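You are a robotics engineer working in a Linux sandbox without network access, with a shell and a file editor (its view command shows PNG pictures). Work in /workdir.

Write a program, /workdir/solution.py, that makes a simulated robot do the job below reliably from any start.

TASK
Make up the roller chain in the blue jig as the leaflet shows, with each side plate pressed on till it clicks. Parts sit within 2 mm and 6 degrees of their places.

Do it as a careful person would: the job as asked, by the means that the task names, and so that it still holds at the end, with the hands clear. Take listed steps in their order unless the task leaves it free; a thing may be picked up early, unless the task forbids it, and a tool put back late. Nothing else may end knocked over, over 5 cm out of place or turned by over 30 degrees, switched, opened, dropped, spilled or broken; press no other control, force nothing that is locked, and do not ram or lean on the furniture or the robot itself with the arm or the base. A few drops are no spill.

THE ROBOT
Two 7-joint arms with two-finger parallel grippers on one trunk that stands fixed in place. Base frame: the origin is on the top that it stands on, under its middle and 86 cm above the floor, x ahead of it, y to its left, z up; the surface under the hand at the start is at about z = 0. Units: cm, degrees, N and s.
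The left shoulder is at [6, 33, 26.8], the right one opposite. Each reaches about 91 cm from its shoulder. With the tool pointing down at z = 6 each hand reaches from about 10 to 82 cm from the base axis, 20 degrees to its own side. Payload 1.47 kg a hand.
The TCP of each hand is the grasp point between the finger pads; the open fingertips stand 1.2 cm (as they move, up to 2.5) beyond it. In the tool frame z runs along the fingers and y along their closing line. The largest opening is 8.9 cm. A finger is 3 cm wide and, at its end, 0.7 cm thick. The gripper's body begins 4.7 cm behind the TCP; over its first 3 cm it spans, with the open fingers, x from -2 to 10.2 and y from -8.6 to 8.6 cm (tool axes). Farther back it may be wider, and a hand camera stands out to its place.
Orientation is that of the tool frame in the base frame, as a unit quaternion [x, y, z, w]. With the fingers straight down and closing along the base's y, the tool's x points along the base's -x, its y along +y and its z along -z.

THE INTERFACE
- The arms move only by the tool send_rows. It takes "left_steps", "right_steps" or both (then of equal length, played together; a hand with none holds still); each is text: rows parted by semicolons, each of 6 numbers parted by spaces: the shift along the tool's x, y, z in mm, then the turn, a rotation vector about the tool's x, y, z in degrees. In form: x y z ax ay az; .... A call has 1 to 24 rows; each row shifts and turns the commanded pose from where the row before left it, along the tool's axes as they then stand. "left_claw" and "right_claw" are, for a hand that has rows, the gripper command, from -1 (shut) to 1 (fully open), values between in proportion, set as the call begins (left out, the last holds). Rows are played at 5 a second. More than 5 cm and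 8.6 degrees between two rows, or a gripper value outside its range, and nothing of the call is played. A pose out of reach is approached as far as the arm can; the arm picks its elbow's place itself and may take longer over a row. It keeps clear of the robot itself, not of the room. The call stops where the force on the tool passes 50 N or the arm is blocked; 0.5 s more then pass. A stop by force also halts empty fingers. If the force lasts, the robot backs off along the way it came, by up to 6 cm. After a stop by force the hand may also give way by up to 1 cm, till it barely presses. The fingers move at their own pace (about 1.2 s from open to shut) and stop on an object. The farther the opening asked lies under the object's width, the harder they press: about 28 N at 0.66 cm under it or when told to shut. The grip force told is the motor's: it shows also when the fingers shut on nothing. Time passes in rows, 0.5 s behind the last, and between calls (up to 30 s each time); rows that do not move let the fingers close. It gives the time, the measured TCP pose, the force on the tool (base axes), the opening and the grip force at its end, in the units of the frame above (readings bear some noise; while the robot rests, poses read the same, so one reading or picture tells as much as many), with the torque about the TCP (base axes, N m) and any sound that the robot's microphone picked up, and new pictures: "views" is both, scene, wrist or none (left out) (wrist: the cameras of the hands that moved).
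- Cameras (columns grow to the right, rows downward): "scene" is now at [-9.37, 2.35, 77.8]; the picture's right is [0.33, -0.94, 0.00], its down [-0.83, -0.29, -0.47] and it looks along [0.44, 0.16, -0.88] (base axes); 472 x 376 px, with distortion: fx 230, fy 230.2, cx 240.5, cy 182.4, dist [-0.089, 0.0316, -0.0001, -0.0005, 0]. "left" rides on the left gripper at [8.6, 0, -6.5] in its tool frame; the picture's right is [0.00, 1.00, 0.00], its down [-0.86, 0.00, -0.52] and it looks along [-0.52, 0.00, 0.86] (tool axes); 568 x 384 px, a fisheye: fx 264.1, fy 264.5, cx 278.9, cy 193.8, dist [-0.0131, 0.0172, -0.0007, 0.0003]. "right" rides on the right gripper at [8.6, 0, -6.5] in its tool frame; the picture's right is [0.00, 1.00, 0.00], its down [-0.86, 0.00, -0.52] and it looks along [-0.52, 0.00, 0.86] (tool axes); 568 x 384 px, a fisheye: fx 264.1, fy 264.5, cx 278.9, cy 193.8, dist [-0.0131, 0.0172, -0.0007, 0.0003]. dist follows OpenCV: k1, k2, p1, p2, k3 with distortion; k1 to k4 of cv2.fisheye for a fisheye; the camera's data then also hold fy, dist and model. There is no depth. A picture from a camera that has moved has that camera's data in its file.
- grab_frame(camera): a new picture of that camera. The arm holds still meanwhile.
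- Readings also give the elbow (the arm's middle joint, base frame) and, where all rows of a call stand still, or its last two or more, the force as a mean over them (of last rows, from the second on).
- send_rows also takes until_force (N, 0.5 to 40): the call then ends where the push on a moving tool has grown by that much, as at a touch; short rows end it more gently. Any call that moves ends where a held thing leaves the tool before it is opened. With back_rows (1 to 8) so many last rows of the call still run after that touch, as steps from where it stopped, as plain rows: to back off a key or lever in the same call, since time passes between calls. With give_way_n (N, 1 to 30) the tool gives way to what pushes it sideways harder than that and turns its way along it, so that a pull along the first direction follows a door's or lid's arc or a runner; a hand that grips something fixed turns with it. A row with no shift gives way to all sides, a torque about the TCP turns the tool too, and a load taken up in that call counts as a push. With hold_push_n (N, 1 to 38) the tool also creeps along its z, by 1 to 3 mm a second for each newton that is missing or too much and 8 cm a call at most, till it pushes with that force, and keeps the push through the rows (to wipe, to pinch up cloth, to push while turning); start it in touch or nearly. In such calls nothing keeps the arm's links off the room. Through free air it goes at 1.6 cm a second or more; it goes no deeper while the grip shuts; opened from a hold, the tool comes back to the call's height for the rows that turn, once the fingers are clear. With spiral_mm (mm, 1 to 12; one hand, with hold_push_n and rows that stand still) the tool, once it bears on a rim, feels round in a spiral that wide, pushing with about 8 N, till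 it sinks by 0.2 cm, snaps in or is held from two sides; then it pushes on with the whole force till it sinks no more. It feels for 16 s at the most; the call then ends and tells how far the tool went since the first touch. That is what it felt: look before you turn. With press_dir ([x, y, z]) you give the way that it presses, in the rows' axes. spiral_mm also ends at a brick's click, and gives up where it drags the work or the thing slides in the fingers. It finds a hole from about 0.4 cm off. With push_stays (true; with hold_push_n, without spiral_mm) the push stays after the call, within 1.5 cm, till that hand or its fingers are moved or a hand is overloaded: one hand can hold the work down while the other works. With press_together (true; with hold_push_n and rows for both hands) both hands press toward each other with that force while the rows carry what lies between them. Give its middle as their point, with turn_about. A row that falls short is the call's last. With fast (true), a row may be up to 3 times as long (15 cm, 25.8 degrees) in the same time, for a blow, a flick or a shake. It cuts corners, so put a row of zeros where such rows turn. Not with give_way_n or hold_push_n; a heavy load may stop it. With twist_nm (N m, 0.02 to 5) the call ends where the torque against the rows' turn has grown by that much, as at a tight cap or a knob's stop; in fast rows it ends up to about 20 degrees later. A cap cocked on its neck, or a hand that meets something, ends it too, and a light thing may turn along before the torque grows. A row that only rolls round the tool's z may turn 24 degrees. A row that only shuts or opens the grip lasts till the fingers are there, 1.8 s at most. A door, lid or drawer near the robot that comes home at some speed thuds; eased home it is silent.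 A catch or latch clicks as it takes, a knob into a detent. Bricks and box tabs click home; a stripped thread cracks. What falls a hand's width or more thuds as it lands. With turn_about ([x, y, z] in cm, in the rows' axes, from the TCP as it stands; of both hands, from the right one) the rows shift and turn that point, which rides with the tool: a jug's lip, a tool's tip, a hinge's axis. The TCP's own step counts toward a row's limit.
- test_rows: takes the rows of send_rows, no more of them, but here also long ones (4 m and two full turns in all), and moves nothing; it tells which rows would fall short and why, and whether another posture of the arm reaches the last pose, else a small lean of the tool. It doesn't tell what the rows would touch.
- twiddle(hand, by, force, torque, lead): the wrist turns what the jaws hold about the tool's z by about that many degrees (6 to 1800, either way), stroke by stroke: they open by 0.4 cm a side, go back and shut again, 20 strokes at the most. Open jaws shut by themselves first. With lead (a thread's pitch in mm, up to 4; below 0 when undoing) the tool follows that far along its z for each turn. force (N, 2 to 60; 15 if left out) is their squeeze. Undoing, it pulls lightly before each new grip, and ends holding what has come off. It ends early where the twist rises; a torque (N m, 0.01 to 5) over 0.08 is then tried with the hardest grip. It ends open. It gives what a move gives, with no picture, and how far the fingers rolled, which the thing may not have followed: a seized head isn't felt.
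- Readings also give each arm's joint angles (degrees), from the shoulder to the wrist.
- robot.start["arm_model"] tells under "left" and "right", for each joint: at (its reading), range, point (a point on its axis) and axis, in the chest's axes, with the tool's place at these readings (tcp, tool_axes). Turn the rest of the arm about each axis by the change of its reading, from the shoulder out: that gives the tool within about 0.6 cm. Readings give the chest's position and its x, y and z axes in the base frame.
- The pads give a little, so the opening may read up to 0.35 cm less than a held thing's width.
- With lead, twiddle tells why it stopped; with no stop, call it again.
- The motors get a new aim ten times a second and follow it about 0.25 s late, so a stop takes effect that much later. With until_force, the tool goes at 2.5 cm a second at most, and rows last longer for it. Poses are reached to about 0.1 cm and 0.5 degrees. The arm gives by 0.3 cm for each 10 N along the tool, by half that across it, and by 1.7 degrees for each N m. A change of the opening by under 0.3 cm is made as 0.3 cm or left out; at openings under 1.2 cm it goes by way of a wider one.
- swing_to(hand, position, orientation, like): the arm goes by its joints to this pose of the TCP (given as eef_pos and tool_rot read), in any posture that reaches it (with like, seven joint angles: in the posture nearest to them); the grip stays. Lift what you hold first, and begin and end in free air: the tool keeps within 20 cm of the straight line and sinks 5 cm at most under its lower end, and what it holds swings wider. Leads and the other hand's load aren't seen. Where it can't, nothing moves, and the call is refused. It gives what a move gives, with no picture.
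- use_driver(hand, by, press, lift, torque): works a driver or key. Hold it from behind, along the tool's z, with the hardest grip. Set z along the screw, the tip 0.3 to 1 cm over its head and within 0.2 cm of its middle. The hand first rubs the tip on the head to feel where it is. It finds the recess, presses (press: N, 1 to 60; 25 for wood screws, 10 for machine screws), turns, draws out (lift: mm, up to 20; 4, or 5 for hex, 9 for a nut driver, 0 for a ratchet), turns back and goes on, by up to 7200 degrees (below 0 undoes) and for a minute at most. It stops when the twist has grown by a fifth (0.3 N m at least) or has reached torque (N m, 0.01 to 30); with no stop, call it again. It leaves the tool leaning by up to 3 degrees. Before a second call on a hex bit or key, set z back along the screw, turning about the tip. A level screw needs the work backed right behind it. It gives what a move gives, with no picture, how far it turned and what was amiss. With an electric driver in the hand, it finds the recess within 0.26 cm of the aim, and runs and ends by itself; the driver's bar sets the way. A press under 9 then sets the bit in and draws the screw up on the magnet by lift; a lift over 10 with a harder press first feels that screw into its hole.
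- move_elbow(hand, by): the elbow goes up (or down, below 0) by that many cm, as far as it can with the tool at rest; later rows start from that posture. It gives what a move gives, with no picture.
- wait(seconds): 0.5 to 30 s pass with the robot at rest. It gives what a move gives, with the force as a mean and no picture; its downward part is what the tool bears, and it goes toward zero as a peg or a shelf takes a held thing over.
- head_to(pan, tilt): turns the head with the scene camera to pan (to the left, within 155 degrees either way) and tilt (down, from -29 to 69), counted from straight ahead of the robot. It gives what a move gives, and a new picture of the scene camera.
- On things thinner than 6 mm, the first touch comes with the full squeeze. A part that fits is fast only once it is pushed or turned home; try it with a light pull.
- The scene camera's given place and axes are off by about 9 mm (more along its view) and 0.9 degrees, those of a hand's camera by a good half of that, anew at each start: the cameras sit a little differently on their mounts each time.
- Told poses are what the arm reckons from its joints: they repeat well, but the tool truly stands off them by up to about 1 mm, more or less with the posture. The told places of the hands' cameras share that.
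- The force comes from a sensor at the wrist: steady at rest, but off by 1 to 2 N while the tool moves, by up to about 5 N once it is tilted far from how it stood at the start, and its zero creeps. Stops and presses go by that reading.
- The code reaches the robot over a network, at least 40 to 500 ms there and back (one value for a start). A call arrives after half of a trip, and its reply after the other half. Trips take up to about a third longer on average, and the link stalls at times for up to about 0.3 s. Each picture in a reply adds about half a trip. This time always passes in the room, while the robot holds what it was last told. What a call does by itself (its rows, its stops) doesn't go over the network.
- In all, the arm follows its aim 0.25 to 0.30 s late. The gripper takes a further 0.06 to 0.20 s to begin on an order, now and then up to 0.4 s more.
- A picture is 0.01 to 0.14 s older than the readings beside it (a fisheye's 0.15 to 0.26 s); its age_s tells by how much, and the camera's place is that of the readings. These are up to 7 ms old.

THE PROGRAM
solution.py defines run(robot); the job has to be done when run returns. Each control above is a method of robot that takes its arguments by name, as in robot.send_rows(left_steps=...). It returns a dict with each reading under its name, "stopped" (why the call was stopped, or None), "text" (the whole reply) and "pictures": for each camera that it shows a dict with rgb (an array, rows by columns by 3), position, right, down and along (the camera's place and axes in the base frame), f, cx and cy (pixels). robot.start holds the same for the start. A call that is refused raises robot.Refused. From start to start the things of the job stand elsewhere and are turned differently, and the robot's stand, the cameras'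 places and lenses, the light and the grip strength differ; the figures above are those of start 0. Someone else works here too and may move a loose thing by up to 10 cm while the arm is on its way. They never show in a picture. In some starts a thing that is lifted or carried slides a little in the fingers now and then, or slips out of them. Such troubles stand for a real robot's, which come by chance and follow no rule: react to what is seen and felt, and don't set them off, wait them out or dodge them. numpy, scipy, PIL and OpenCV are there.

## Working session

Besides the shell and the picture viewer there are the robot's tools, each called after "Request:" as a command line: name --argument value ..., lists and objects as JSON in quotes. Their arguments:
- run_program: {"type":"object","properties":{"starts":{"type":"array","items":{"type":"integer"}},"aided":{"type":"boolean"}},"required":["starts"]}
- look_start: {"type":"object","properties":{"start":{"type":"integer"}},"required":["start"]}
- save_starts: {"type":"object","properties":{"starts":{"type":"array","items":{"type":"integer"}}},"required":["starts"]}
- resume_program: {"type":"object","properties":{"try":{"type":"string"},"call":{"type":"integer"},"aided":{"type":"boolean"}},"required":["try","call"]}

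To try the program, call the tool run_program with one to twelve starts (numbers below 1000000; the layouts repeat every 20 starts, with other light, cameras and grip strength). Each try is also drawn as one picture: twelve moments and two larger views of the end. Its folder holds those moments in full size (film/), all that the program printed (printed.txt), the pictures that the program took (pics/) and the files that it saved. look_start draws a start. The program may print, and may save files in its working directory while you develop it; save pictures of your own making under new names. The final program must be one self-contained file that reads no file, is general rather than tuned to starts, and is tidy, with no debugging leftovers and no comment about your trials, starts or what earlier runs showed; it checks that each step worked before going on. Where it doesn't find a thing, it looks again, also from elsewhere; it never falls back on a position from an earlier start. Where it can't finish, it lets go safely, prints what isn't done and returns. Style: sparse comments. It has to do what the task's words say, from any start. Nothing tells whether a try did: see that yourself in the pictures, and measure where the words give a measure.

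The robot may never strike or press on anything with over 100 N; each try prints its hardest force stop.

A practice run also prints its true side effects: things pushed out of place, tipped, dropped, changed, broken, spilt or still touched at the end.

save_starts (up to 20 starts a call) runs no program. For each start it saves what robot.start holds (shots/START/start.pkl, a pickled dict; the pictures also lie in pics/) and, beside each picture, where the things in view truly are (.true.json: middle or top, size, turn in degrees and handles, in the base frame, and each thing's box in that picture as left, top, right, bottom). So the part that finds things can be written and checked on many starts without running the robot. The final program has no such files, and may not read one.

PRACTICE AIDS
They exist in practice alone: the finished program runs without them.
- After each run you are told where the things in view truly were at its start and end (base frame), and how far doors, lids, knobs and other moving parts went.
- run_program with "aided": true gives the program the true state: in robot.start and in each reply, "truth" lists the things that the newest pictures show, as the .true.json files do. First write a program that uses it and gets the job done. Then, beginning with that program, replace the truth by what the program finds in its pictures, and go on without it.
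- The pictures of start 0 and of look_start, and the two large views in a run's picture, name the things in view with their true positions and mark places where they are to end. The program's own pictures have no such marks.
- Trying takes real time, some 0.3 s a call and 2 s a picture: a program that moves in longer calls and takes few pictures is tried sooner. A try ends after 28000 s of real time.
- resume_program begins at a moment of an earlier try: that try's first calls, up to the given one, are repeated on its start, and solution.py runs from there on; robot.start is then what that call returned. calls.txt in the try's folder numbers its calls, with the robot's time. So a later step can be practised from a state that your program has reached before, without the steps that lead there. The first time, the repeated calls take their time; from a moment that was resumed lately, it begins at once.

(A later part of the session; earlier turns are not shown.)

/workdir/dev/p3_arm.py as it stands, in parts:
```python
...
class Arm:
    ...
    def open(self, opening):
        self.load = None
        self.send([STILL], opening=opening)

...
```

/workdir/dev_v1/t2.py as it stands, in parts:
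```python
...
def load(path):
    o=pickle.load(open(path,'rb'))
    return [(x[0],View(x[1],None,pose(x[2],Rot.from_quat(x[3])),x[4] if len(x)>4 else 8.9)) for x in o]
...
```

```bash
cd /workdir && ls runs | tail -20 && cat dev/sum.py && cat dev/lv.py && cat dev/ik.py && grep -v "  view" runs/010_start8/log.txt | cut -c1-220 | head -150
```

```text
006_start6
007_start0
008_start1
008_start2
008_start8
009_start0
009_start10
009_start11
009_start12
009_start13
009_start14
009_start15
009_start3
009_start5
009_start7
009_start8
009_start9
010_start16
010_start7
010_start8
import sys,glob,re
n=int(sys.argv[1]); pat=sys.argv[2] if len(sys.argv)>2 else 'NOTE|ELBOW|PRESS|gone|DROP|CALIB|SURVEY'
for r in sorted(glob.glob('/workdir/runs/*'))[-n:]:
    print('==',r[14:]); L=open(r+'/log.txt').read().split('\n')
    for l in L:
        if re.search(pat,l) and 'went since the first' not in l and 'heard: snap' not in l: print(l[:230])
    print('  tries',''.join('S' if l.startswith('SPIRAL') else l.split()[1][0] for l in L if l.startswith(('INSERT','SPIRAL'))),'q3 max',max(abs(int(l.split()[-5])) for l in L if l.startswith('  view')),'q7 max',max(abs(int(l.split()[-1])) for l in L if l.startswith('  view')))
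import sys,json,glob,os; sys.path.insert(0,'/workdir/dev')
from t2 import *
exec(open('/workdir/dev/p2_find.py').read())
def views(run):
    meta=[json.loads(l) for l in open(run+'/views.jsonl')]
    files=[f for f in sorted(glob.glob(run+'/pics/*.png'),key=lambda f:int(os.path.basename(f).split('_')[0])) if not os.path.basename(f).startswith('000') and 'scene' not in f]
    class L:
        def __len__(s): return len(meta)
        def __getitem__(s,i):
            m,f=meta[i],files[len(files)-len(meta):][i]; p=json.load(open(f[:-4]+'.json')); p['rgb']=cv2.imread(f)[...,::-1].copy()
            v=View(p,np.array(m['mount']),np.array(m['tool']),m['opening']); v.by=m['by']; return v
    return L()
def sheet(run,idx,box=(170,40,390,340),cols=8,s=1):
    V=views(run); ims=[]
    for i in idx:
        v=V[i]; im=draw(v,[],box,s).copy(); cv2.putText(im,f'{i} {v.by}',(3,14),0,.5,(255,255,0)); ims.append(im)
    mont(ims,cols,'/workdir/pics/m.png')
if __name__=='__main__':
    idx=eval(sys.argv[2]); sheet(sys.argv[1],idx,*[eval(a) for a in sys.argv[3:]])
import sys; sys.path.insert(0,'dev')
from t2 import *
from scipy.optimize import least_squares
d=pickle.load(open('shots/0/start.pkl','rb'))
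def fk(side,q):
    m=d['arm_model'][side]; T=np.eye(4); pts=[]
    for a,q0,p,ax in zip(q,m['at'],m['point'],m['axis']):
        pts.append(apply(T,np.array(p))+[0,0,26.8])
        T=T@pose(p)@pose(rotation=Rot.from_rotvec(np.array(ax)*(a-q0),degrees=True))@pose(-np.array(p))
    return shift(z=26.8)@T@pose(m['tcp'],Rot.from_matrix(np.array(m['tool_axes']).T)),pts
def ik(side,G,q3,q):
    rg=np.array(d['arm_model'][side]['range'])
    f=lambda x:np.r_[to_vector(inv(G)@fk(side,x)[0])*[1,1,1,.3,.3,.3],(x[2]-q3)*.1]
    r=least_squares(f,np.clip(q,rg[:,0]+1,rg[:,1]-1),bounds=(rg[:,0],rg[:,1])); return r.x,norm(r.fun[:6])
if __name__=='__main__':
  for side,p,q in [('left',(20.8,29.5,6.35),[-27,-30,8,160,6,50,67]),('left',(20.8,34.5,6.35),[-27,-30,8,160,6,50,67]),('right',(20.8,34.5,6.35),[70,50,5,40,0,80,-20])]:
    G=level(p,90)@turn('x',180); print(side,p)
    for q3 in (-60,-30,0,30,60,90,120):
        x,e=ik(side,G,q3,q); print('  ',x.round(0),round(e,2),'elbow',fk(side,x)[1][3].round(0),'wrist',fk(side,x)[1][5].round(0))
CALIBRATED [31.30 26.00 4.72 0.00 0.00 89.82] [-0.23 -0.06 -0.80 0.08 -0.01 -0.24] [0.98 0.99 0.96 0.94 0.95 0.97 0.86 0.84 0.97]
SURVEY p(19.9 -4.4 93 0.82) p(21.2 2.6 83 0.88) p(20.0 9.6 93 0.87) s(8.4 10.9 89 0.97) s(-8.5 10.9 89 0.94) s(0.4 10.9 89 0.95) r(-22.1 10.9 84 0.89) r(-20.0 -7.1 87 0.86) r(-22.0 -1.1 94 0.92) r(-20.0 4.9 91 0.91)
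gone
SURVEY p(21.2 2.6 84 0.88) p(20.0 9.6 93 0.87) s(8.4 10.9 89 0.97) p(15.9 -8.1 99 0.78) s(-8.5 10.9 89 0.94) s(0.4 10.9 89 0.95) r(-22.1 10.9 84 0.88) r(-20.0 -7.1 86 0.88) r(-22.0 -1.1 94 0.86) r(-20.0 4.9 92 0.90)
AWKWARD []
askew pin link [15.82 -8.15 -0.31 0.00 0.00 -89.82] tilt 1.00 up [0.00 0.02 1.00] scores [0.77 0.68 0.62 0.56 0.50 0.45] T [39.49 41.77 2.79 -0.72 0.85 93.90]
pinch yaw 93.90 pitch 0.00 along 0.00 room -0.39 bite 0.60 skew 0.11 askew 25.00 w 0.78
pinched 0.81 [0.02 -0.03 0.05]
SET DOWN [16.00 -6.00 -1.50 0.00 0.00 0.00] pitch 0 short -0.33
SURVEY p(21.2 2.5 84 0.85) p(20.0 9.5 93 0.87) s(8.4 10.9 90 0.97) p(16.1 -6.1 88 0.91) s(-8.5 10.9 89 0.95) s(0.4 10.9 89 0.96) r(-22.0 10.9 84 0.88) r(-20.0 -7.0 86 0.90) r(-22.0 -1.1 94 0.90) r(-20.0 4.9 91 0.87)
part p [16.22 -6.01 -1.57 -0.00 -0.00 -179.91] [0.80 0.82] lean 0.75
held p 0.70 0.73 px 0.20
held p 0.70 0.72 px 0.18
jig [0.00 -0.03 -0.03 -0.00 0.01 -0.04] [0.81 0.75]
INSERT p 0 0 [0.04 -0.03 -0.30] [-0.10 -0.20 0.70]
  NOTE t=196.9 insert [31.21 21.13 7.66] the left tool went since the first touch: [-0.2, 0.23, -0.32] | stopped in row 2 (left hand): it sank and bears again, or is held from two sides; the commanded pose is now the mea
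SPIRAL [-0.16 0.12 0.04] [-0.80 -1.20 0.80]
placed p [-0.17 -0.10 0.03 0.00 -0.00 0.32] 0.88
part p [21.17 2.59 -1.51 0.00 -0.01 -5.92] [0.85 0.83] lean 0.42
SABOTAGE pin link edge [2.83 -3.77] -19.48
DROPPED
SURVEY p(20.0 9.6 93 0.87) s(8.4 11.0 89 0.97) p(2.3 -6.5 81 0.74) s(0.4 10.9 89 0.95) r(-20.0 -7.1 86 0.87) r(-22.0 11.0 84 0.89) r(-22.0 -1.1 94 0.93) r(-20.0 5.0 91 0.85) s(-7.6 10.8 89 0.94)
placed p [-0.12 -0.10 0.08 0.00 -0.00 0.71] 0.82
part p [2.36 -6.46 -1.53 -0.01 -0.00 170.37] [0.80 0.80] lean 0.10
held p 0.66 0.64 px 0.14
held p 0.66 0.65 px 0.10
jig [0.06 0.08 -0.04 -0.00 0.12 0.02] [0.78 0.73]
INSERT p 0 0 [0.02 -0.10 -0.34] [0.00 -0.40 0.50]
  NOTE t=288.7 insert [31.23 25.93 7.65] the left tool went since the first touch: [-0.1, -0.09, -0.32] | stopped in row 2 (left hand): it sank and bears again, or is held from two sides; the commanded pose is now the me
SPIRAL [0.13 0.00 -0.01] [-0.20 -0.40 1.00]
placed p [0.02 -0.04 0.01 -0.00 0.00 1.66] 0.88
part p [19.89 9.52 -1.46 -0.00 -0.12 2.94] [0.83 0.84] lean 0.65
held p 0.66 0.69 px 0.04
held p 0.66 0.65 px 0.08
jig [-0.11 0.02 0.05 -0.03 -0.06 0.01] [0.79 0.74]
INSERT p 0 0 [0.08 0.06 -0.27] [-0.40 -0.50 0.50]
  NOTE t=332.8 insert [31.14 30.96 7.64] the left tool went since the first touch: [-0.19, -0.12, -0.3] | stopped in row 2 (left hand): it sank and bears again, or is held from two sides; the commanded pose is now the me
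SPIRAL [-0.07 -0.10 0.02] [0.90 0.10 0.60]
placed p [-0.08 0.09 0.01 0.00 0.00 0.07] 0.78
AWKWARD []
askew roller link [-19.93 -7.14 -0.44 0.07 -0.02 -89.81] tilt 0.24 up [-0.00 0.00 1.00] scores [0.88 0.88 0.85 0.48 0.40 0.35] T [38.30 6.00 3.17 -0.27 -0.00 86.71]
pinch yaw 176.71 pitch 0.00 along 0.00 room 0.25 bite 0.60 skew 6.58 askew 25.00 w 4.93
pinched 4.88 [-0.04 -0.05 0.14]
SET DOWN [-26.00 -6.00 -1.50 -0.02 -0.07 90.00] pitch 0 short 0.08
SURVEY r(-26.0 -6.1 90 0.88) r(-22.0 10.9 84 0.89) r(-22.0 -1.1 94 0.90) r(-20.0 4.9 91 0.87) s(-7.6 10.7 89 0.95) s(0.4 10.8 88 0.96) s(8.4 10.9 89 0.96)
placed p [-0.13 -0.02 -0.02 -0.00 0.00 0.70] 0.89
placed p [-0.03 -0.04 -0.03 -0.00 -0.00 1.56] 0.87
placed p [-0.02 -0.11 -0.06 -0.00 -0.00 -0.18] 0.87
part r [-21.91 -1.12 -1.59 0.09 0.05 -174.86] [0.92 0.89] lean 0.35
held r 0.83 0.79 px 0.08
held r 0.83 0.80 px 0.07
jig [-0.01 0.00 -0.00 -0.00 -0.08 0.01] [0.62 0.51]
pin 0.68
INSERT r 0 0 [0.02 -0.04 -2.89] [0.10 -0.50 -0.10]
INSERT r 0 0 [0.04 -0.03 -0.72] [-0.10 -0.40 0.90]
  NOTE t=456.2 insert [31.26 18.41 7.31] the left tool went since the first touch: [0.03, 0.05, -0.77] | stopped in row 2 (left hand): it sank and bears again, or is held from two sides; the commanded pose is now the mea
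SPIRAL [-0.02 -0.05 0.06] [-0.30 -0.40 0.80]
placed r [0.01 0.08 -0.03 -0.00 -0.00 -0.74] 0.81
part r [-19.96 4.89 -1.51 -0.04 0.06 -178.10] [0.90 0.89] lean 0.84
SABOTAGE roller link topple [-15.50 2.06] 8.69
DROPPED
SURVEY r(-26.0 -6.1 90 0.89) r(-22.0 10.9 84 0.88) s(-8.4 10.8 89 0.93) s(0.4 10.8 89 0.95) s(8.4 10.9 89 0.97)
strays [-14.47 -3.27 -0.50] [-12.56 1.16 1.01] [8.47 22.36 -3.69]
askew roller link [-14.78 -3.19 -0.37 0.01 0.05 -89.82] tilt 89.41 up [0.93 0.38 0.01] scores [0.80 0.51 0.48 0.45 0.42 0.40] T [33.33 10.73 4.32 55.34 85.36 84.44]
pinch yaw 292.28 pitch 0.00 along 0.00 room 0.25 bite 0.60 skew 0.58 askew 89.41 w 2.25
pinched 2.26 [0.03 0.03 -0.06]
SET DOWN [-26.00 2.00 -1.50 0.05 -0.01 89.98] pitch 0 short -0.17
SURVEY r(-26.0 -6.1 89 0.91) r(-22.0 10.8 84 0.89) s(-8.4 10.8 89 0.95) s(0.4 10.8 89 0.95) s(8.4 10.9 89 0.97)
strays [-25.73 2.07 -0.49] [-9.76 2.89 1.01] [-7.84 -2.64 1.00] [8.52 22.38 -3.69]
askew roller link [-26.00 2.00 -0.36 0.01 0.05 -89.82] tilt 89.72 up [0.01 1.00 0.00] scores [0.86 0.86 0.46 0.40 0.39 0.31] T [29.13 -1.17 4.33 -89.71 1.70 1.18]
pinch yaw 89.67 pitch -12.00 along -0.60 room 0.25 bite 0.60 skew 2.21 askew 25.00 w 4.93
pinched 4.92 [0.01 -0.05 0.10]
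SET DOWN [-26.00 2.00 -1.50 -0.04 0.06 -179.99] pitch 55 short 0.06
SURVEY r(-26.0 -6.1 89 0.86) r(-22.0 10.9 84 0.88) r(-25.5 2.1 2 0.96) s(-8.4 10.8 89 0.94) s(0.4 10.8 89 0.95) s(8.4 10.9 89 0.97)
placed p [-0.06 -0.00 -0.03 -0.00 0.00 1.66] 0.87
placed p [-0.02 -0.11 -0.04 -0.00 -0.00 -0.05] 0.91
placed r [0.03 0.07 -0.01 -0.00 -0.00 -0.94] 0.79
part r [-26.00 -6.07 -1.50 -0.04 0.06 -179.79] [0.87 0.85] lean 0.77
held r 0.81 0.76 px 0.08
held r 0.81 0.78 px 0.06
jig [-0.01 0.01 -0.01 -0.00 -0.01 0.17] [0.64 0.57]
pin 0.83
pin 0.78
INSERT r 0 0 [-0.01 -0.06 -0.00] [-0.50 -0.30 0.80]
placed r [-0.05 0.04 -0.02 -0.00 0.00 -0.51] 0.72
part r [-25.49 2.17 -1.50 0.06 -0.00 92.10] [0.92 0.95] lean 0.29
held r 0.84 0.34 px 2.00
SLID
SET DOWN [14.00 -6.00 -1.50 0.05 -0.06 179.91] pitch 0 short 0.36
part r [14.11 -6.06 -1.57 0.04 0.03 0.88] [0.91 0.90] lean 0.35
held r 0.79 0.75 px 0.03
held r 0.79 0.72 px 0.06
jig [0.04 -0.02 0.04 0.01 -0.01 0.06] [0.82 0.73]
pin 0.78
pin 0.87
INSERT r 0 0 [-0.08 0.05 0.11] [-0.90 0.30 5.30]
placed r [-0.04 -0.07 -0.02 0.00 -0.00 0.09] 0.79
part r [-21.94 10.96 -1.56 0.07 -0.04 174.74] [0.95 0.90] lean 0.48
held r 0.83 0.80 px 0.10
held r 0.83 0.81 px 0.11
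jig [-0.06 0.04 -0.03 -0.02 -0.00 -0.06] [0.89 0.65]
pin 0.83
INSERT r 0 0 [-0.00 -0.01 0.06] [0.00 -0.40 0.60]
placed r [-0.03 0.02 -0.04 -0.00 0.00 -0.29] 0.84
part s [-8.41 10.42 -0.71 0.07 -0.08 179.81] [0.95 0.85] lean 0.92
held s 0.91 0.89 px 0.08
held s 0.91 0.88 px 0.04
jig [0.02 -0.03 0.04 -0.01 0.10 0.08] [0.92 0.80]
pin 0.80
pin 0.80
INSERT s 0 0 [-0.02 0.01 -0.15] [-0.40 -0.60 1.10]
placed s [-0.11 0.00 0.04 -0.00 0.00 -1.13] 0.82
touch [-0.01 -0.02 0.17]
  NOTE t=849.6 press [31.30 20.78 9.76] heard: snap
PRESS [0.04 -0.10 0.05] [-3.90 2.30 19.50] True
SHOULDER [15.00 -36.30 -50.20 138.50 -19.10 74.10 -24.30] [7.10 -40.70 -39.30 138.10 -24.90 76.70 -18.60]
CALIBRATED [31.28 25.92 4.69 0.00 0.00 90.14] [0.05 0.17 -0.74 0.15 -0.21 0.36] [0.93 0.96 0.95 0.96 0.96 0.89 0.80 0.74 0.94]
AWKWARD []
  NOTE t=899.2 move [20.38 26.39 13.59] right hand out of reach, approached as far as the arm can: row 3 (row 3: the arm would meet the other arm; short by 0.0 cm and 7.0 degrees)
  NOTE t=901.4 move [20.39 26.37 13.57] right hand out of reach, approached as far as the arm can: row 1 (row 1: the arm would meet the other arm; short by 0.0 cm and 8.0 degrees)
  NOTE t=902.3 move [20.39 26.37 13.57] right hand out of reach, approached as far as the arm can: row 1 (row 1: the arm would meet the other arm; short by 0.0 cm and 8.0 degrees)
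askew side plate [0.10 10.33 -0.75 -0.00 -0.00 -90.14] tilt 3.68 up [0.06 0.00 1.00] scores [0.94 0.94 0.94 0.72 0.58 0.44] T [20.94 26.00 3.78 2.89 2.90 90.26]
pinch yaw 90.30 pitch 0.00 along 0.00 room 0.25 bite 0.36 skew 3.60 askew 25.00 w 2.09
  NOTE t=913.5 move [20.40 26.35 13.66] right hand out of reach, approached as far as the arm can: row 2 (row 2: the arm would meet the other arm; short by 0.1 cm and 8.0 degrees)
  NOTE t=914.9 move [20.32 26.46 13.60] right hand out of reach, approached as far as the arm can: row 1 (row 1: the arm would meet the other arm; short by 0.5 cm and 0.0 degrees)
  NOTE t=917.5 move [20.32 26.46 13.60] right hand out of reach, approached as far as the arm can: row 1 (row 1: the arm would meet the other arm; short by 0.5 cm and 0.0 degrees)
  NOTE t=920.2 move [20.32 26.46 13.60] right hand out of reach, approached as far as the arm can: row 1 (row 1: the arm would meet the other arm; short by 0.5 cm and 0.0 degrees)
SURVEY s(0.1 10.4 90 0.90) s(9.1 10.0 90 0.87)
placed r [-0.03 -0.08 -0.03 0.00 0.00 0.43] 0.75
placed r [-0.03 -0.04 -0.01 0.00 -0.00 -0.07] 0.82
part s [0.10 10.47 -0.74 0.00 0.00 -0.38] [0.95 0.88] lean 0.79
SABOTAGE side plate stand [-0.33 9.18] 11.45
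DROPPED
SURVEY s(-0.6 9.2 105 0.89) s(8.6 10.4 90 0.99)
placed r [-0.07 -0.05 -0.05 0.00 0.00 0.27] 0.81
placed r [-0.02 -0.03 -0.02 0.00 -0.00 -0.08] 0.78
AWKWARD []
askew side plate [-0.40 9.05 -0.94 -0.00 -0.00 -90.14] tilt 20.06 up [0.34 -0.01 0.94] scores [0.86 0.86 0.85 0.58 0.53 0.45] T [22.18 25.50 3.60 18.53 13.78 103.06]
pinch yaw 373.36 pitch 0.00 along 0.00 room 0.25 bite 0.03 skew 10.71 askew 25.00 w 1.80
pinched 0.00 [-0.02 -0.01 0.04]
SURVEY s(8.6 10.4 90 0.99) s(-0.2 8.7 93 0.95)
placed r [-0.06 -0.07 -0.04 0.00 0.00 0.30] 0.73
placed r [0.01 -0.03 -0.01 0.00 -0.00 -0.02] 0.79
AWKWARD []
askew side plate [-0.16 8.69 -1.43 -0.00 -0.00 -90.14] tilt 1.53 up [-0.03 -0.00 1.00] scores [0.91 0.90 0.90 0.90 0.90 0.53] T [22.60 25.74 3.10 -1.05 -1.36 94.43]
pinch yaw 184.44 pitch 0.00 along -0.60 room 0.09 bite 0.29 skew 0.14 askew 25.00 w 4.61
pinched 4.51 [0.02 0.15 0.13]
SET DOWN [-14.00 8.00 -1.50 0.00 0.00 90.00] pitch 0 short 0.01
SURVEY s(-13.9 8.0 90 0.93) s(8.6 10.4 89 0.98)
placed r [-0.03 -0.07 -0.06 -0.00 0.00 0.20] 0.76
```

```bash
cd /workdir && grep -v "  view" runs/010_start8/log.txt | cut -c1-220 | tail -n +151 | head -70; echo; python3 - <<'E'
import pickle
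d=pickle.load(open('shots/0/start.pkl','rb'))
for s in ('left','right'):
    print(s, d['arm_model'][s]['range'])
E
```

```text
placed r [-0.00 -0.02 -0.02 0.00 -0.00 -0.26] 0.81
part s [-13.94 8.04 -1.56 0.00 0.00 0.71] [0.94 0.94] lean 1.19
held s 0.85 0.80 px 0.11
held s 0.85 0.75 px 0.06
jig [-0.03 -0.01 0.02 -0.00 -0.01 -0.08] [0.88 0.96]
pin 0.82
pin 0.82
INSERT s 0 0 [0.07 0.01 -0.10] [0.00 -0.60 6.50]
placed s [0.00 0.01 0.04 -0.00 -0.00 -1.35] 0.82
touch [0.06 0.07 0.22]
  NOTE t=1143.3 press [31.37 26.01 9.75] heard: snap
PRESS [0.06 0.10 0.08] [-1.00 -3.90 25.30] True
part s [8.60 10.46 -0.79 0.00 0.01 -0.11] [0.96 0.89] lean 0.73
held s 0.84 0.70 px 0.28
held s 0.84 0.78 px 0.16
jig [0.04 -0.01 -0.00 -0.00 -0.02 0.09] [0.97 1.00]
pin 0.78
pin 0.78
INSERT s 0 0 [0.04 0.03 -0.26] [0.50 0.40 0.20]
placed s [0.03 -0.03 0.03 0.00 -0.00 -0.86] 0.80
touch [0.01 -0.04 0.23]
  NOTE t=1203.2 press [31.32 30.97 9.75] heard: snap
PRESS [0.09 -0.02 0.08] [-0.50 -1.40 21.10] True

left [[-175.0, 175.0], [-116.0, 118.0], [-175.0, 175.0], [-3.0, 181.0], [-175.0, 175.0], [-95.0, 178.0], [-175.0, 175.0]]
right [[-175.0, 175.0], [-116.0, 118.0], [-175.0, 175.0], [-3.0, 181.0], [-175.0, 175.0], [-95.0, 178.0], [-175.0, 175.0]]
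```

```bash
cd /workdir && grep -n "" runs/010_start16/log.txt | cut -c1-200 | sed -n '20,110p'
```

```text
20:held p 0.67 0.62 px 0.43
21:  view 16 t=84.7 place left w 0.79 q 25 -13 4 150 1 43 -62
22:held p 0.67 0.65 px 0.35
23:jig [0.03 -0.01 -0.02 -0.04 0.05 -0.08] [0.76 0.72]
24:INSERT p 0 0 [-0.05 0.01 -0.31] [-0.20 -0.30 0.30]
25:  NOTE t=101.2 insert [36.20 15.93 7.82] the left tool went since the first touch: [-0.17, -0.04, -0.3] | stopped in row 2 (left hand): it sank and bears again, or is held from two sides; the comma
26:SPIRAL [0.04 0.15 -0.04] [-0.20 -0.30 0.60]
27:  view 17 t=106.0 in_seat left w 5.99 q 23 -15 2 153 0 41 -65
28:placed p [-0.01 -0.08 -0.00 0.00 0.00 0.22] 0.82
29:  view 18 t=110.1 pick left w 2.29 q 1 -21 -29 156 -15 44 -111
30:  view 19 t=113.1 locate left w 2.29 q 4 -24 -24 161 -14 41 -103
31:part p [21.18 2.56 -1.45 -0.07 -0.07 174.06] [0.87 0.87] lean 0.47
32:  view 20 t=119.4 grab left w 0.79 q 4 -17 -26 163 -14 32 -104
33:SABOTAGE pin link edge [1.29 -4.49] -20.77
34:DROPPED
35:  view 21 t=129.2 survey left w 8.87 q 4 -33 -21 153 -13 58 -96
36:  view 22 t=133.6 survey left w 8.87 q 21 -29 1 152 1 56 -68
37:  view 23 t=138.3 survey left w 8.87 q 30 -3 18 129 1 53 -41
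38:SURVEY p(20.0 9.6 93 0.87) s(8.3 11.0 89 0.96) s(0.3 10.9 89 0.90) r(-22.0 11.0 84 0.88) r(-20.0 -7.0 86 0.86) r(-22.0 -1.0 94 0.87) r(-20.0 5.0 92 0.89) s(-7.6 10.9 89 0.91)
39:strays [-0.00 -7.97 -0.51] [-12.54 1.33 0.99] [11.81 25.23 -3.74]
40:  view 24 t=144.4 views_round left w 8.87 q 18 -5 -1 139 0 46 -119
41:  view 25 t=146.4 views_round left w 8.87 q 18 -5 -1 139 0 46 -119
42:  view 26 t=148.5 views_round left w 8.87 q 18 -5 -1 139 0 46 -119
43:askew pin link [0.27 -8.39 -1.08 0.07 -0.00 -89.90] tilt 101.51 up [0.97 -0.15 -0.20] scores [0.79 0.78 0.61 0.58 0.57 0.49] T [43.13 21.50 4.02 82.41 70.29 57.85]
44:pinch yaw 261.22 pitch -12.00 along 0.60 room 0.25 bite 0.30 skew 17.52 askew 94.54 w 0.42
45:pinched 0.40 [-0.01 -0.10 0.15]
46:SET DOWN [26.00 -2.00 -1.50 0.07 -0.01 -87.65] pitch 55 short 0.01
47:  NOTE t=192.9 move [34.23 42.26 17.45] left hand out of reach, approached as far as the arm can: row 16 (row 16: joint 5 at its end (1 is at the shoulder); short by 0.3 cm and 7.0 degrees)
48:  view 27 t=194.0 survey left w 8.84 q -27 -1 5 128 -175 -52 71
49:  view 28 t=198.8 survey left w 8.84 q -78 -7 96 124 -170 -55 102
50:  view 29 t=204.3 survey left w 8.84 q -86 -40 111 96 -139 -71 105
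51:SURVEY p(20.0 9.6 92 0.87) s(0.4 10.9 89 0.90) s(9.2 11.0 89 0.92) r(-22.1 10.9 84 0.90) r(-20.0 -7.1 86 0.85) r(-22.0 -1.1 94 0.89) r(-20.0 5.0 92 0.90) s(-7.6 10.9 90 0.91)
52:strays [26.41 -3.08 -0.48] [-12.72 -0.78 0.99] [11.91 25.24 -3.74]
53:  view 30 t=212.9 views_round left w 8.84 q -150 -27 112 116 -149 -56 29
54:  view 31 t=219.1 views_round left w 8.84 q -143 -46 93 119 -128 -68 129
55:  NOTE t=223.3 move [39.36 47.45 13.68] left hand out of reach, approached as far as the arm can: row 9 (row 9: joint 6, 7 at its end (1 is at the shoulder); short by 0.2 cm and 4.0 degrees)
56:  view 32 t=224.4 views_round left w 8.84 q -145 -79 77 123 -106 -94 175
57:askew pin link [26.47 -3.12 -0.73 0.07 -0.00 -89.90] tilt 101.33 up [-0.06 0.98 -0.20] scores [0.71 0.70 0.70 0.52 0.42 0.37] T [39.58 45.88 4.34 -101.22 -4.89 1.05]
58:pinch yaw 93.89 pitch 0.00 along -0.60 room 0.25 bite 0.60 skew 1.98 askew 46.33 w 4.62
59:  NOTE t=243.7 move [39.22 47.49 13.64] left hand out of reach, approached as far as the arm can: row 1 (row 1: joint 6, 7 at its end (1 is at the shoulder); short by 0.7 cm and 7.0 degrees)
60:  view 33 t=251.0 survey left w 8.84 q -114 -23 80 127 -152 -59 40
61:  view 34 t=256.8 survey left w 8.84 q -80 -34 80 127 -142 -65 69
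62:  view 35 t=262.6 survey left w 8.84 q -86 -42 109 95 -138 -72 104
63:SURVEY p(20.0 9.6 92 0.87) s(8.3 10.9 89 0.96) s(0.4 10.9 89 0.92) r(-22.1 11.0 84 0.88) r(-20.0 -7.1 86 0.91) r(-22.0 -1.1 94 0.87) r(-20.0 5.0 91 0.89) s(-7.5 10.9 89 0.90)
64:strays [-12.67 0.48 0.99] [26.49 -4.15 -0.48] [11.81 25.21 -3.74]
65:  view 36 t=270.3 views_round left w 8.84 q -104 -24 133 109 -159 -55 39
66:  view 37 t=276.4 views_round left w 8.84 q -88 -37 106 111 -138 -62 141
67:  NOTE t=280.4 move [35.77 8.47 13.74] left hand out of reach, approached as far as the arm can: row 9 (row 9: joint 6, 7 at its end (1 is at the shoulder); short by 0.1 cm and 8.0 degrees)
68:  view 38 t=281.5 views_round left w 8.84 q -85 -78 78 118 -105 -94 175
69:askew pin link [-8.65 1.40 0.09 0.07 -0.00 -89.90] tilt 125.56 up [0.81 0.00 -0.58] scores [0.36 0.30 0.26 0.24 0.22 0.19] T [33.58 12.36 5.81 93.96 94.97 48.38]
70:  NOTE t=300.7 move [35.85 9.19 13.71] left hand out of reach, approached as far as the arm can: row 1 (row 1: joint 6, 7 at its end (1 is at the shoulder); short by 1.7 cm and 6.0 degrees)
71:  view 39 t=301.7 views_round left w 8.84 q -85 -78 78 119 -105 -94 175
72:  view 40 t=306.9 views_round left w 8.84 q -143 -56 88 119 -120 -75 123
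73:  NOTE t=309.6 move [39.84 47.90 13.67] the left forearm leant on something, up to 56 N | hardest press of base, trunk or arm so far: 55 N | stops so far: 1 | stopped in row 3 (left hand): the arm 
74:  view 41 t=310.7 views_round left w 8.84 q -161 -23 126 113 -157 -54 149
75:askew pin link [26.01 -2.48 -1.86 0.07 -0.00 -89.90] tilt 106.15 up [-0.07 0.96 -0.28] scores [0.58 0.55 0.52 0.49 0.42 0.24] T [38.95 45.46 3.34 -106.25 2.57 7.83]
76:pinch yaw 92.28 pitch 0.00 along 0.60 room 0.25 bite 0.11 skew 5.14 askew 51.19 w 0.56
77:  NOTE t=328.0 move [37.77 47.44 10.90] the left forearm leant on something, up to 19 N | hardest press of base, trunk or arm so far: 55 N | stops so far: 1
78:  NOTE t=333.4 move [34.51 42.23 17.61] hardest press of base, trunk or arm so far: 55 N | stops so far: 1
79:  NOTE t=334.2 move [34.30 42.02 17.86] hardest press of base, trunk or arm so far: 55 N | stops so far: 1
80:  view 42 t=335.3 survey left w 8.84 q -113 -23 79 128 -152 -59 40
81:  NOTE t=339.8 move [34.18 20.90 17.62] hardest press of base, trunk or arm so far: 55 N | stops so far: 1
82:  view 43 t=340.8 survey left w 8.84 q -79 -35 79 128 -141 -65 68
83:  NOTE t=345.3 move [34.25 0.05 17.78] hardest press of base, trunk or arm so far: 55 N | stops so far: 1
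84:  view 44 t=346.4 survey left w 8.84 q -90 -37 118 95 -145 -69 109
85:SURVEY p(20.0 9.6 93 0.87) s(8.3 11.0 89 0.94) s(0.4 10.9 89 0.89) r(-22.1 10.9 84 0.88) r(-20.0 -7.1 86 0.87) r(-22.0 -1.1 94 0.90) r(-20.0 5.0 92 0.90) s(-7.6 10.9 90 0.90)
86:strays [26.38 -2.99 -0.48] [-12.73 1.00 0.99] [11.75 25.22 -3.74]
87:  NOTE t=354.3 move [39.42 47.47 13.76] hardest press of base, trunk or arm so far: 55 N | stops so far: 1
88:  view 45 t=355.4 views_round left w 8.84 q -150 -27 112 116 -148 -56 28
89:  NOTE t=360.6 move [39.30 47.34 13.75] hardest press of base, trunk or arm so far: 55 N | stops so far: 1
90:  view 46 t=361.6 views_round left w 8.84 q -142 -46 92 119 -128 -68 129
91:  NOTE t=365.8 move [39.22 47.39 13.62] left hand out of reach, approached as far as the arm can: row 9 (row 9: joint 6, 7 at its end (1 is at the shoulder); short by 0.1 cm and 4.0 degrees) | hard
92:  view 47 t=366.9 views_round left w 8.84 q -145 -79 76 124 -106 -94 175
93:askew pin link [26.46 -3.12 -0.74 0.07 -0.00 -89.90] tilt 101.91 up [-0.06 0.98 -0.21] scores [0.71 0.71 0.71 0.59 0.43 0.29] T [39.57 45.87 4.35 -101.82 -4.41 1.18]
94:pinch yaw 93.64 pitch 0.00 along -0.60 room 0.25 bite 0.60 skew 1.61 askew 46.91 w 4.62
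95:  NOTE t=386.9 move [39.06 47.45 13.73] left hand out of reach, approached as far as the arm can: row 2 (row 2: joint 6, 7 at its end (1 is at the shoulder); short by 0.7 cm and 7.0 degrees) | hard
96:  NOTE t=393.2 move [34.59 42.25 17.67] hardest press of base, trunk or arm so far: 55 N | stops so far: 1
97:  NOTE t=394.0 move [34.40 42.06 17.79] hardest press of base, trunk or arm so far: 55 N | stops so far: 1
98:  view 48 t=395.1 survey left w 8.84 q -114 -23 80 128 -152 -59 40
99:  NOTE t=399.9 move [34.20 20.91 17.79] hardest press of base, trunk or arm so far: 55 N | stops so far: 1
100:  view 49 t=401.0 survey left w 8.84 q -79 -35 79 127 -141 -65 69
101:  NOTE t=405.6 move [34.38 -0.05 17.77] hardest press of base, trunk or arm so far: 55 N | stops so far: 1
102:  view 50 t=406.7 survey left w 8.84 q -90 -38 117 94 -144 -69 109
103:SURVEY p(20.0 9.6 92 0.88) s(8.3 10.9 89 0.95) s(0.4 10.9 89 0.90) r(-22.1 10.9 84 0.89) r(-20.0 -7.1 87 0.86) r(-22.0 -1.1 94 0.89) r(-20.1 4.9 91 0.87) s(-7.6 10.9 90 0.91)
104:strays [26.48 -3.04 -0.48] [-12.67 0.83 0.99] [11.90 25.21 -3.74]
105:  NOTE t=414.6 move [39.28 47.54 13.75] hardest press of base, trunk or arm so far: 55 N | stops so far: 1
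106:  view 51 t=415.6 views_round left w 8.84 q -150 -28 111 116 -148 -56 28
107:  NOTE t=420.8 move [39.39 47.52 13.72] hardest press of base, trunk or arm so far: 55 N | stops so far: 1
108:  view 52 t=421.9 views_round left w 8.84 q -142 -46 92 119 -128 -68 129
109:  NOTE t=426.1 move [39.30 47.59 13.70] left hand out of reach, approached as far as the arm can: row 9 (row 9: joint 6, 7 at its end (1 is at the shoulder); short by 0.2 cm and 4.0 degrees) | har
110:  view 53 t=427.1 views_round left w 8.84 q -145 -79 77 123 -106 -94 175
```

```bash
cd /workdir && ls runs/010_start8 runs/010_start8/film; python3 -c "
from PIL import Image
import glob
for f in sorted(glob.glob('runs/010_start8/film/*'))[:3]: print(f, Image.open(f).size)
"; cat shots/0/pics/*scene.true.json 2>/dev/null | head -c 1500; ls shots/0 shots/0/pics | head -20
```

```text
runs/010_start8:
calls.txt
film
film.png
log.txt
pics
printed.txt
solution.py
views.jsonl

runs/010_start8/film:
00_0s.png
01_35s.png
02_77s.png
03_148s.png
04_210s.png
05_293s.png
06_413s.png
07_567s.png
08_742s.png
09_915s.png
10_1070s.png
11_1209s.png
runs/010_start8/film/00_0s.png (640, 400)
runs/010_start8/film/01_35s.png (640, 400)
runs/010_start8/film/02_77s.png (640, 400)
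{"time_s": 0.0, "things": [{"name": "pin link", "centre": [35.8, 41.0, 4.9], "size": [4.5, 2.1, 3.3], "yaw": -86.0, "tilt": 0, "foot_top_z": [3.3, 6.5], "box": [184, 139, 196, 149]}, {"name": "pin link", "centre": [28.8, 42.2, 4.9], "size": [4.5, 2.1, 3.3], "yaw": -96.0, "tilt": 0, "foot_top_z": [3.3, 6.5]}, {"name": "pin link", "centre": [21.8, 41.0, 4.9], "size": [4.5, 2.1, 3.3], "yaw": -87.0, "tilt": 0, "foot_top_z": [3.3, 6.5]}, {"name": "roller link", "centre": [38.3, 1.0, 4.4], "size": [4.9, 2.4, 2.2], "yaw": -93.0, "tilt": 0, "foot_top_z": [3.3, 5.5], "box": [282, 160, 295, 171]}, {"name": "roller link", "centre": [32.3, -1.0, 4.4], "size": [4.9, 2.4, 2.2], "yaw": -85.0, "tilt": 0, "foot_top_z": [3.3, 5.5], "box": [283, 175, 297, 185]}, {"name": "roller link", "centre": [26.3, 1.0, 4.4], "size": [4.9, 2.4, 2.2], "yaw": -88.0, "tilt": 0, "foot_top_z": [3.3, 5.5], "box": [274, 188, 288, 198]}, {"name": "roller link", "centre": [20.3, -1.0, 4.4], "size": [4.9, 2.4, 2.2], "yaw": -95.0, "tilt": 0, "foot_top_z": [3.3, 5.5], "box": [275, 203, 290, 216]}, {"name": "side plate", "centre": [20.8, 29.5, 4.2], "size": [4.5, 2.1, 0.3], "yaw": -90.0, "tilt": 0, "foot_top_z": [4.1, 4.4], "box": [197, 181, 207, 188]}, {"name": "side plate", "centre": [20.8, 21.0, 4.2], "size": [4.5, 2.1, 0.3], "yaw": -90.0, "tilt": 0, "foot_top_z": [4.1, 4.4], "box": [217, 187, 229, 195]}, {"name": "side plate", "centre": [20.8, 12.5, 4.2], "size": [4.5, 2.1, 0.3], "yaw": -90.0, "tilt": 0, "foot_top_zshots/0:
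pics
start.pkl

shots/0/pics:
000_left.json
000_left.png
000_left.true.json
000_right.json
000_right.png
000_right.true.json
000_scene.json
000_scene.png
000_scene.true.json
```

```bash
cd /workdir && rm -f pics/m.png; python3 -c "
from PIL import Image
import glob
fs=sorted(glob.glob('runs/010_start8/film/*'))
ims=[Image.open(fs[k]) for k in (2,3,4,7)]
M=Image.new('RGB',(1280,800))
for k,im in enumerate(ims): M.paste(im,((k%2)*640,(k//2)*400))
M.save('pics/m.png')
"
```

```text
(no output)
```

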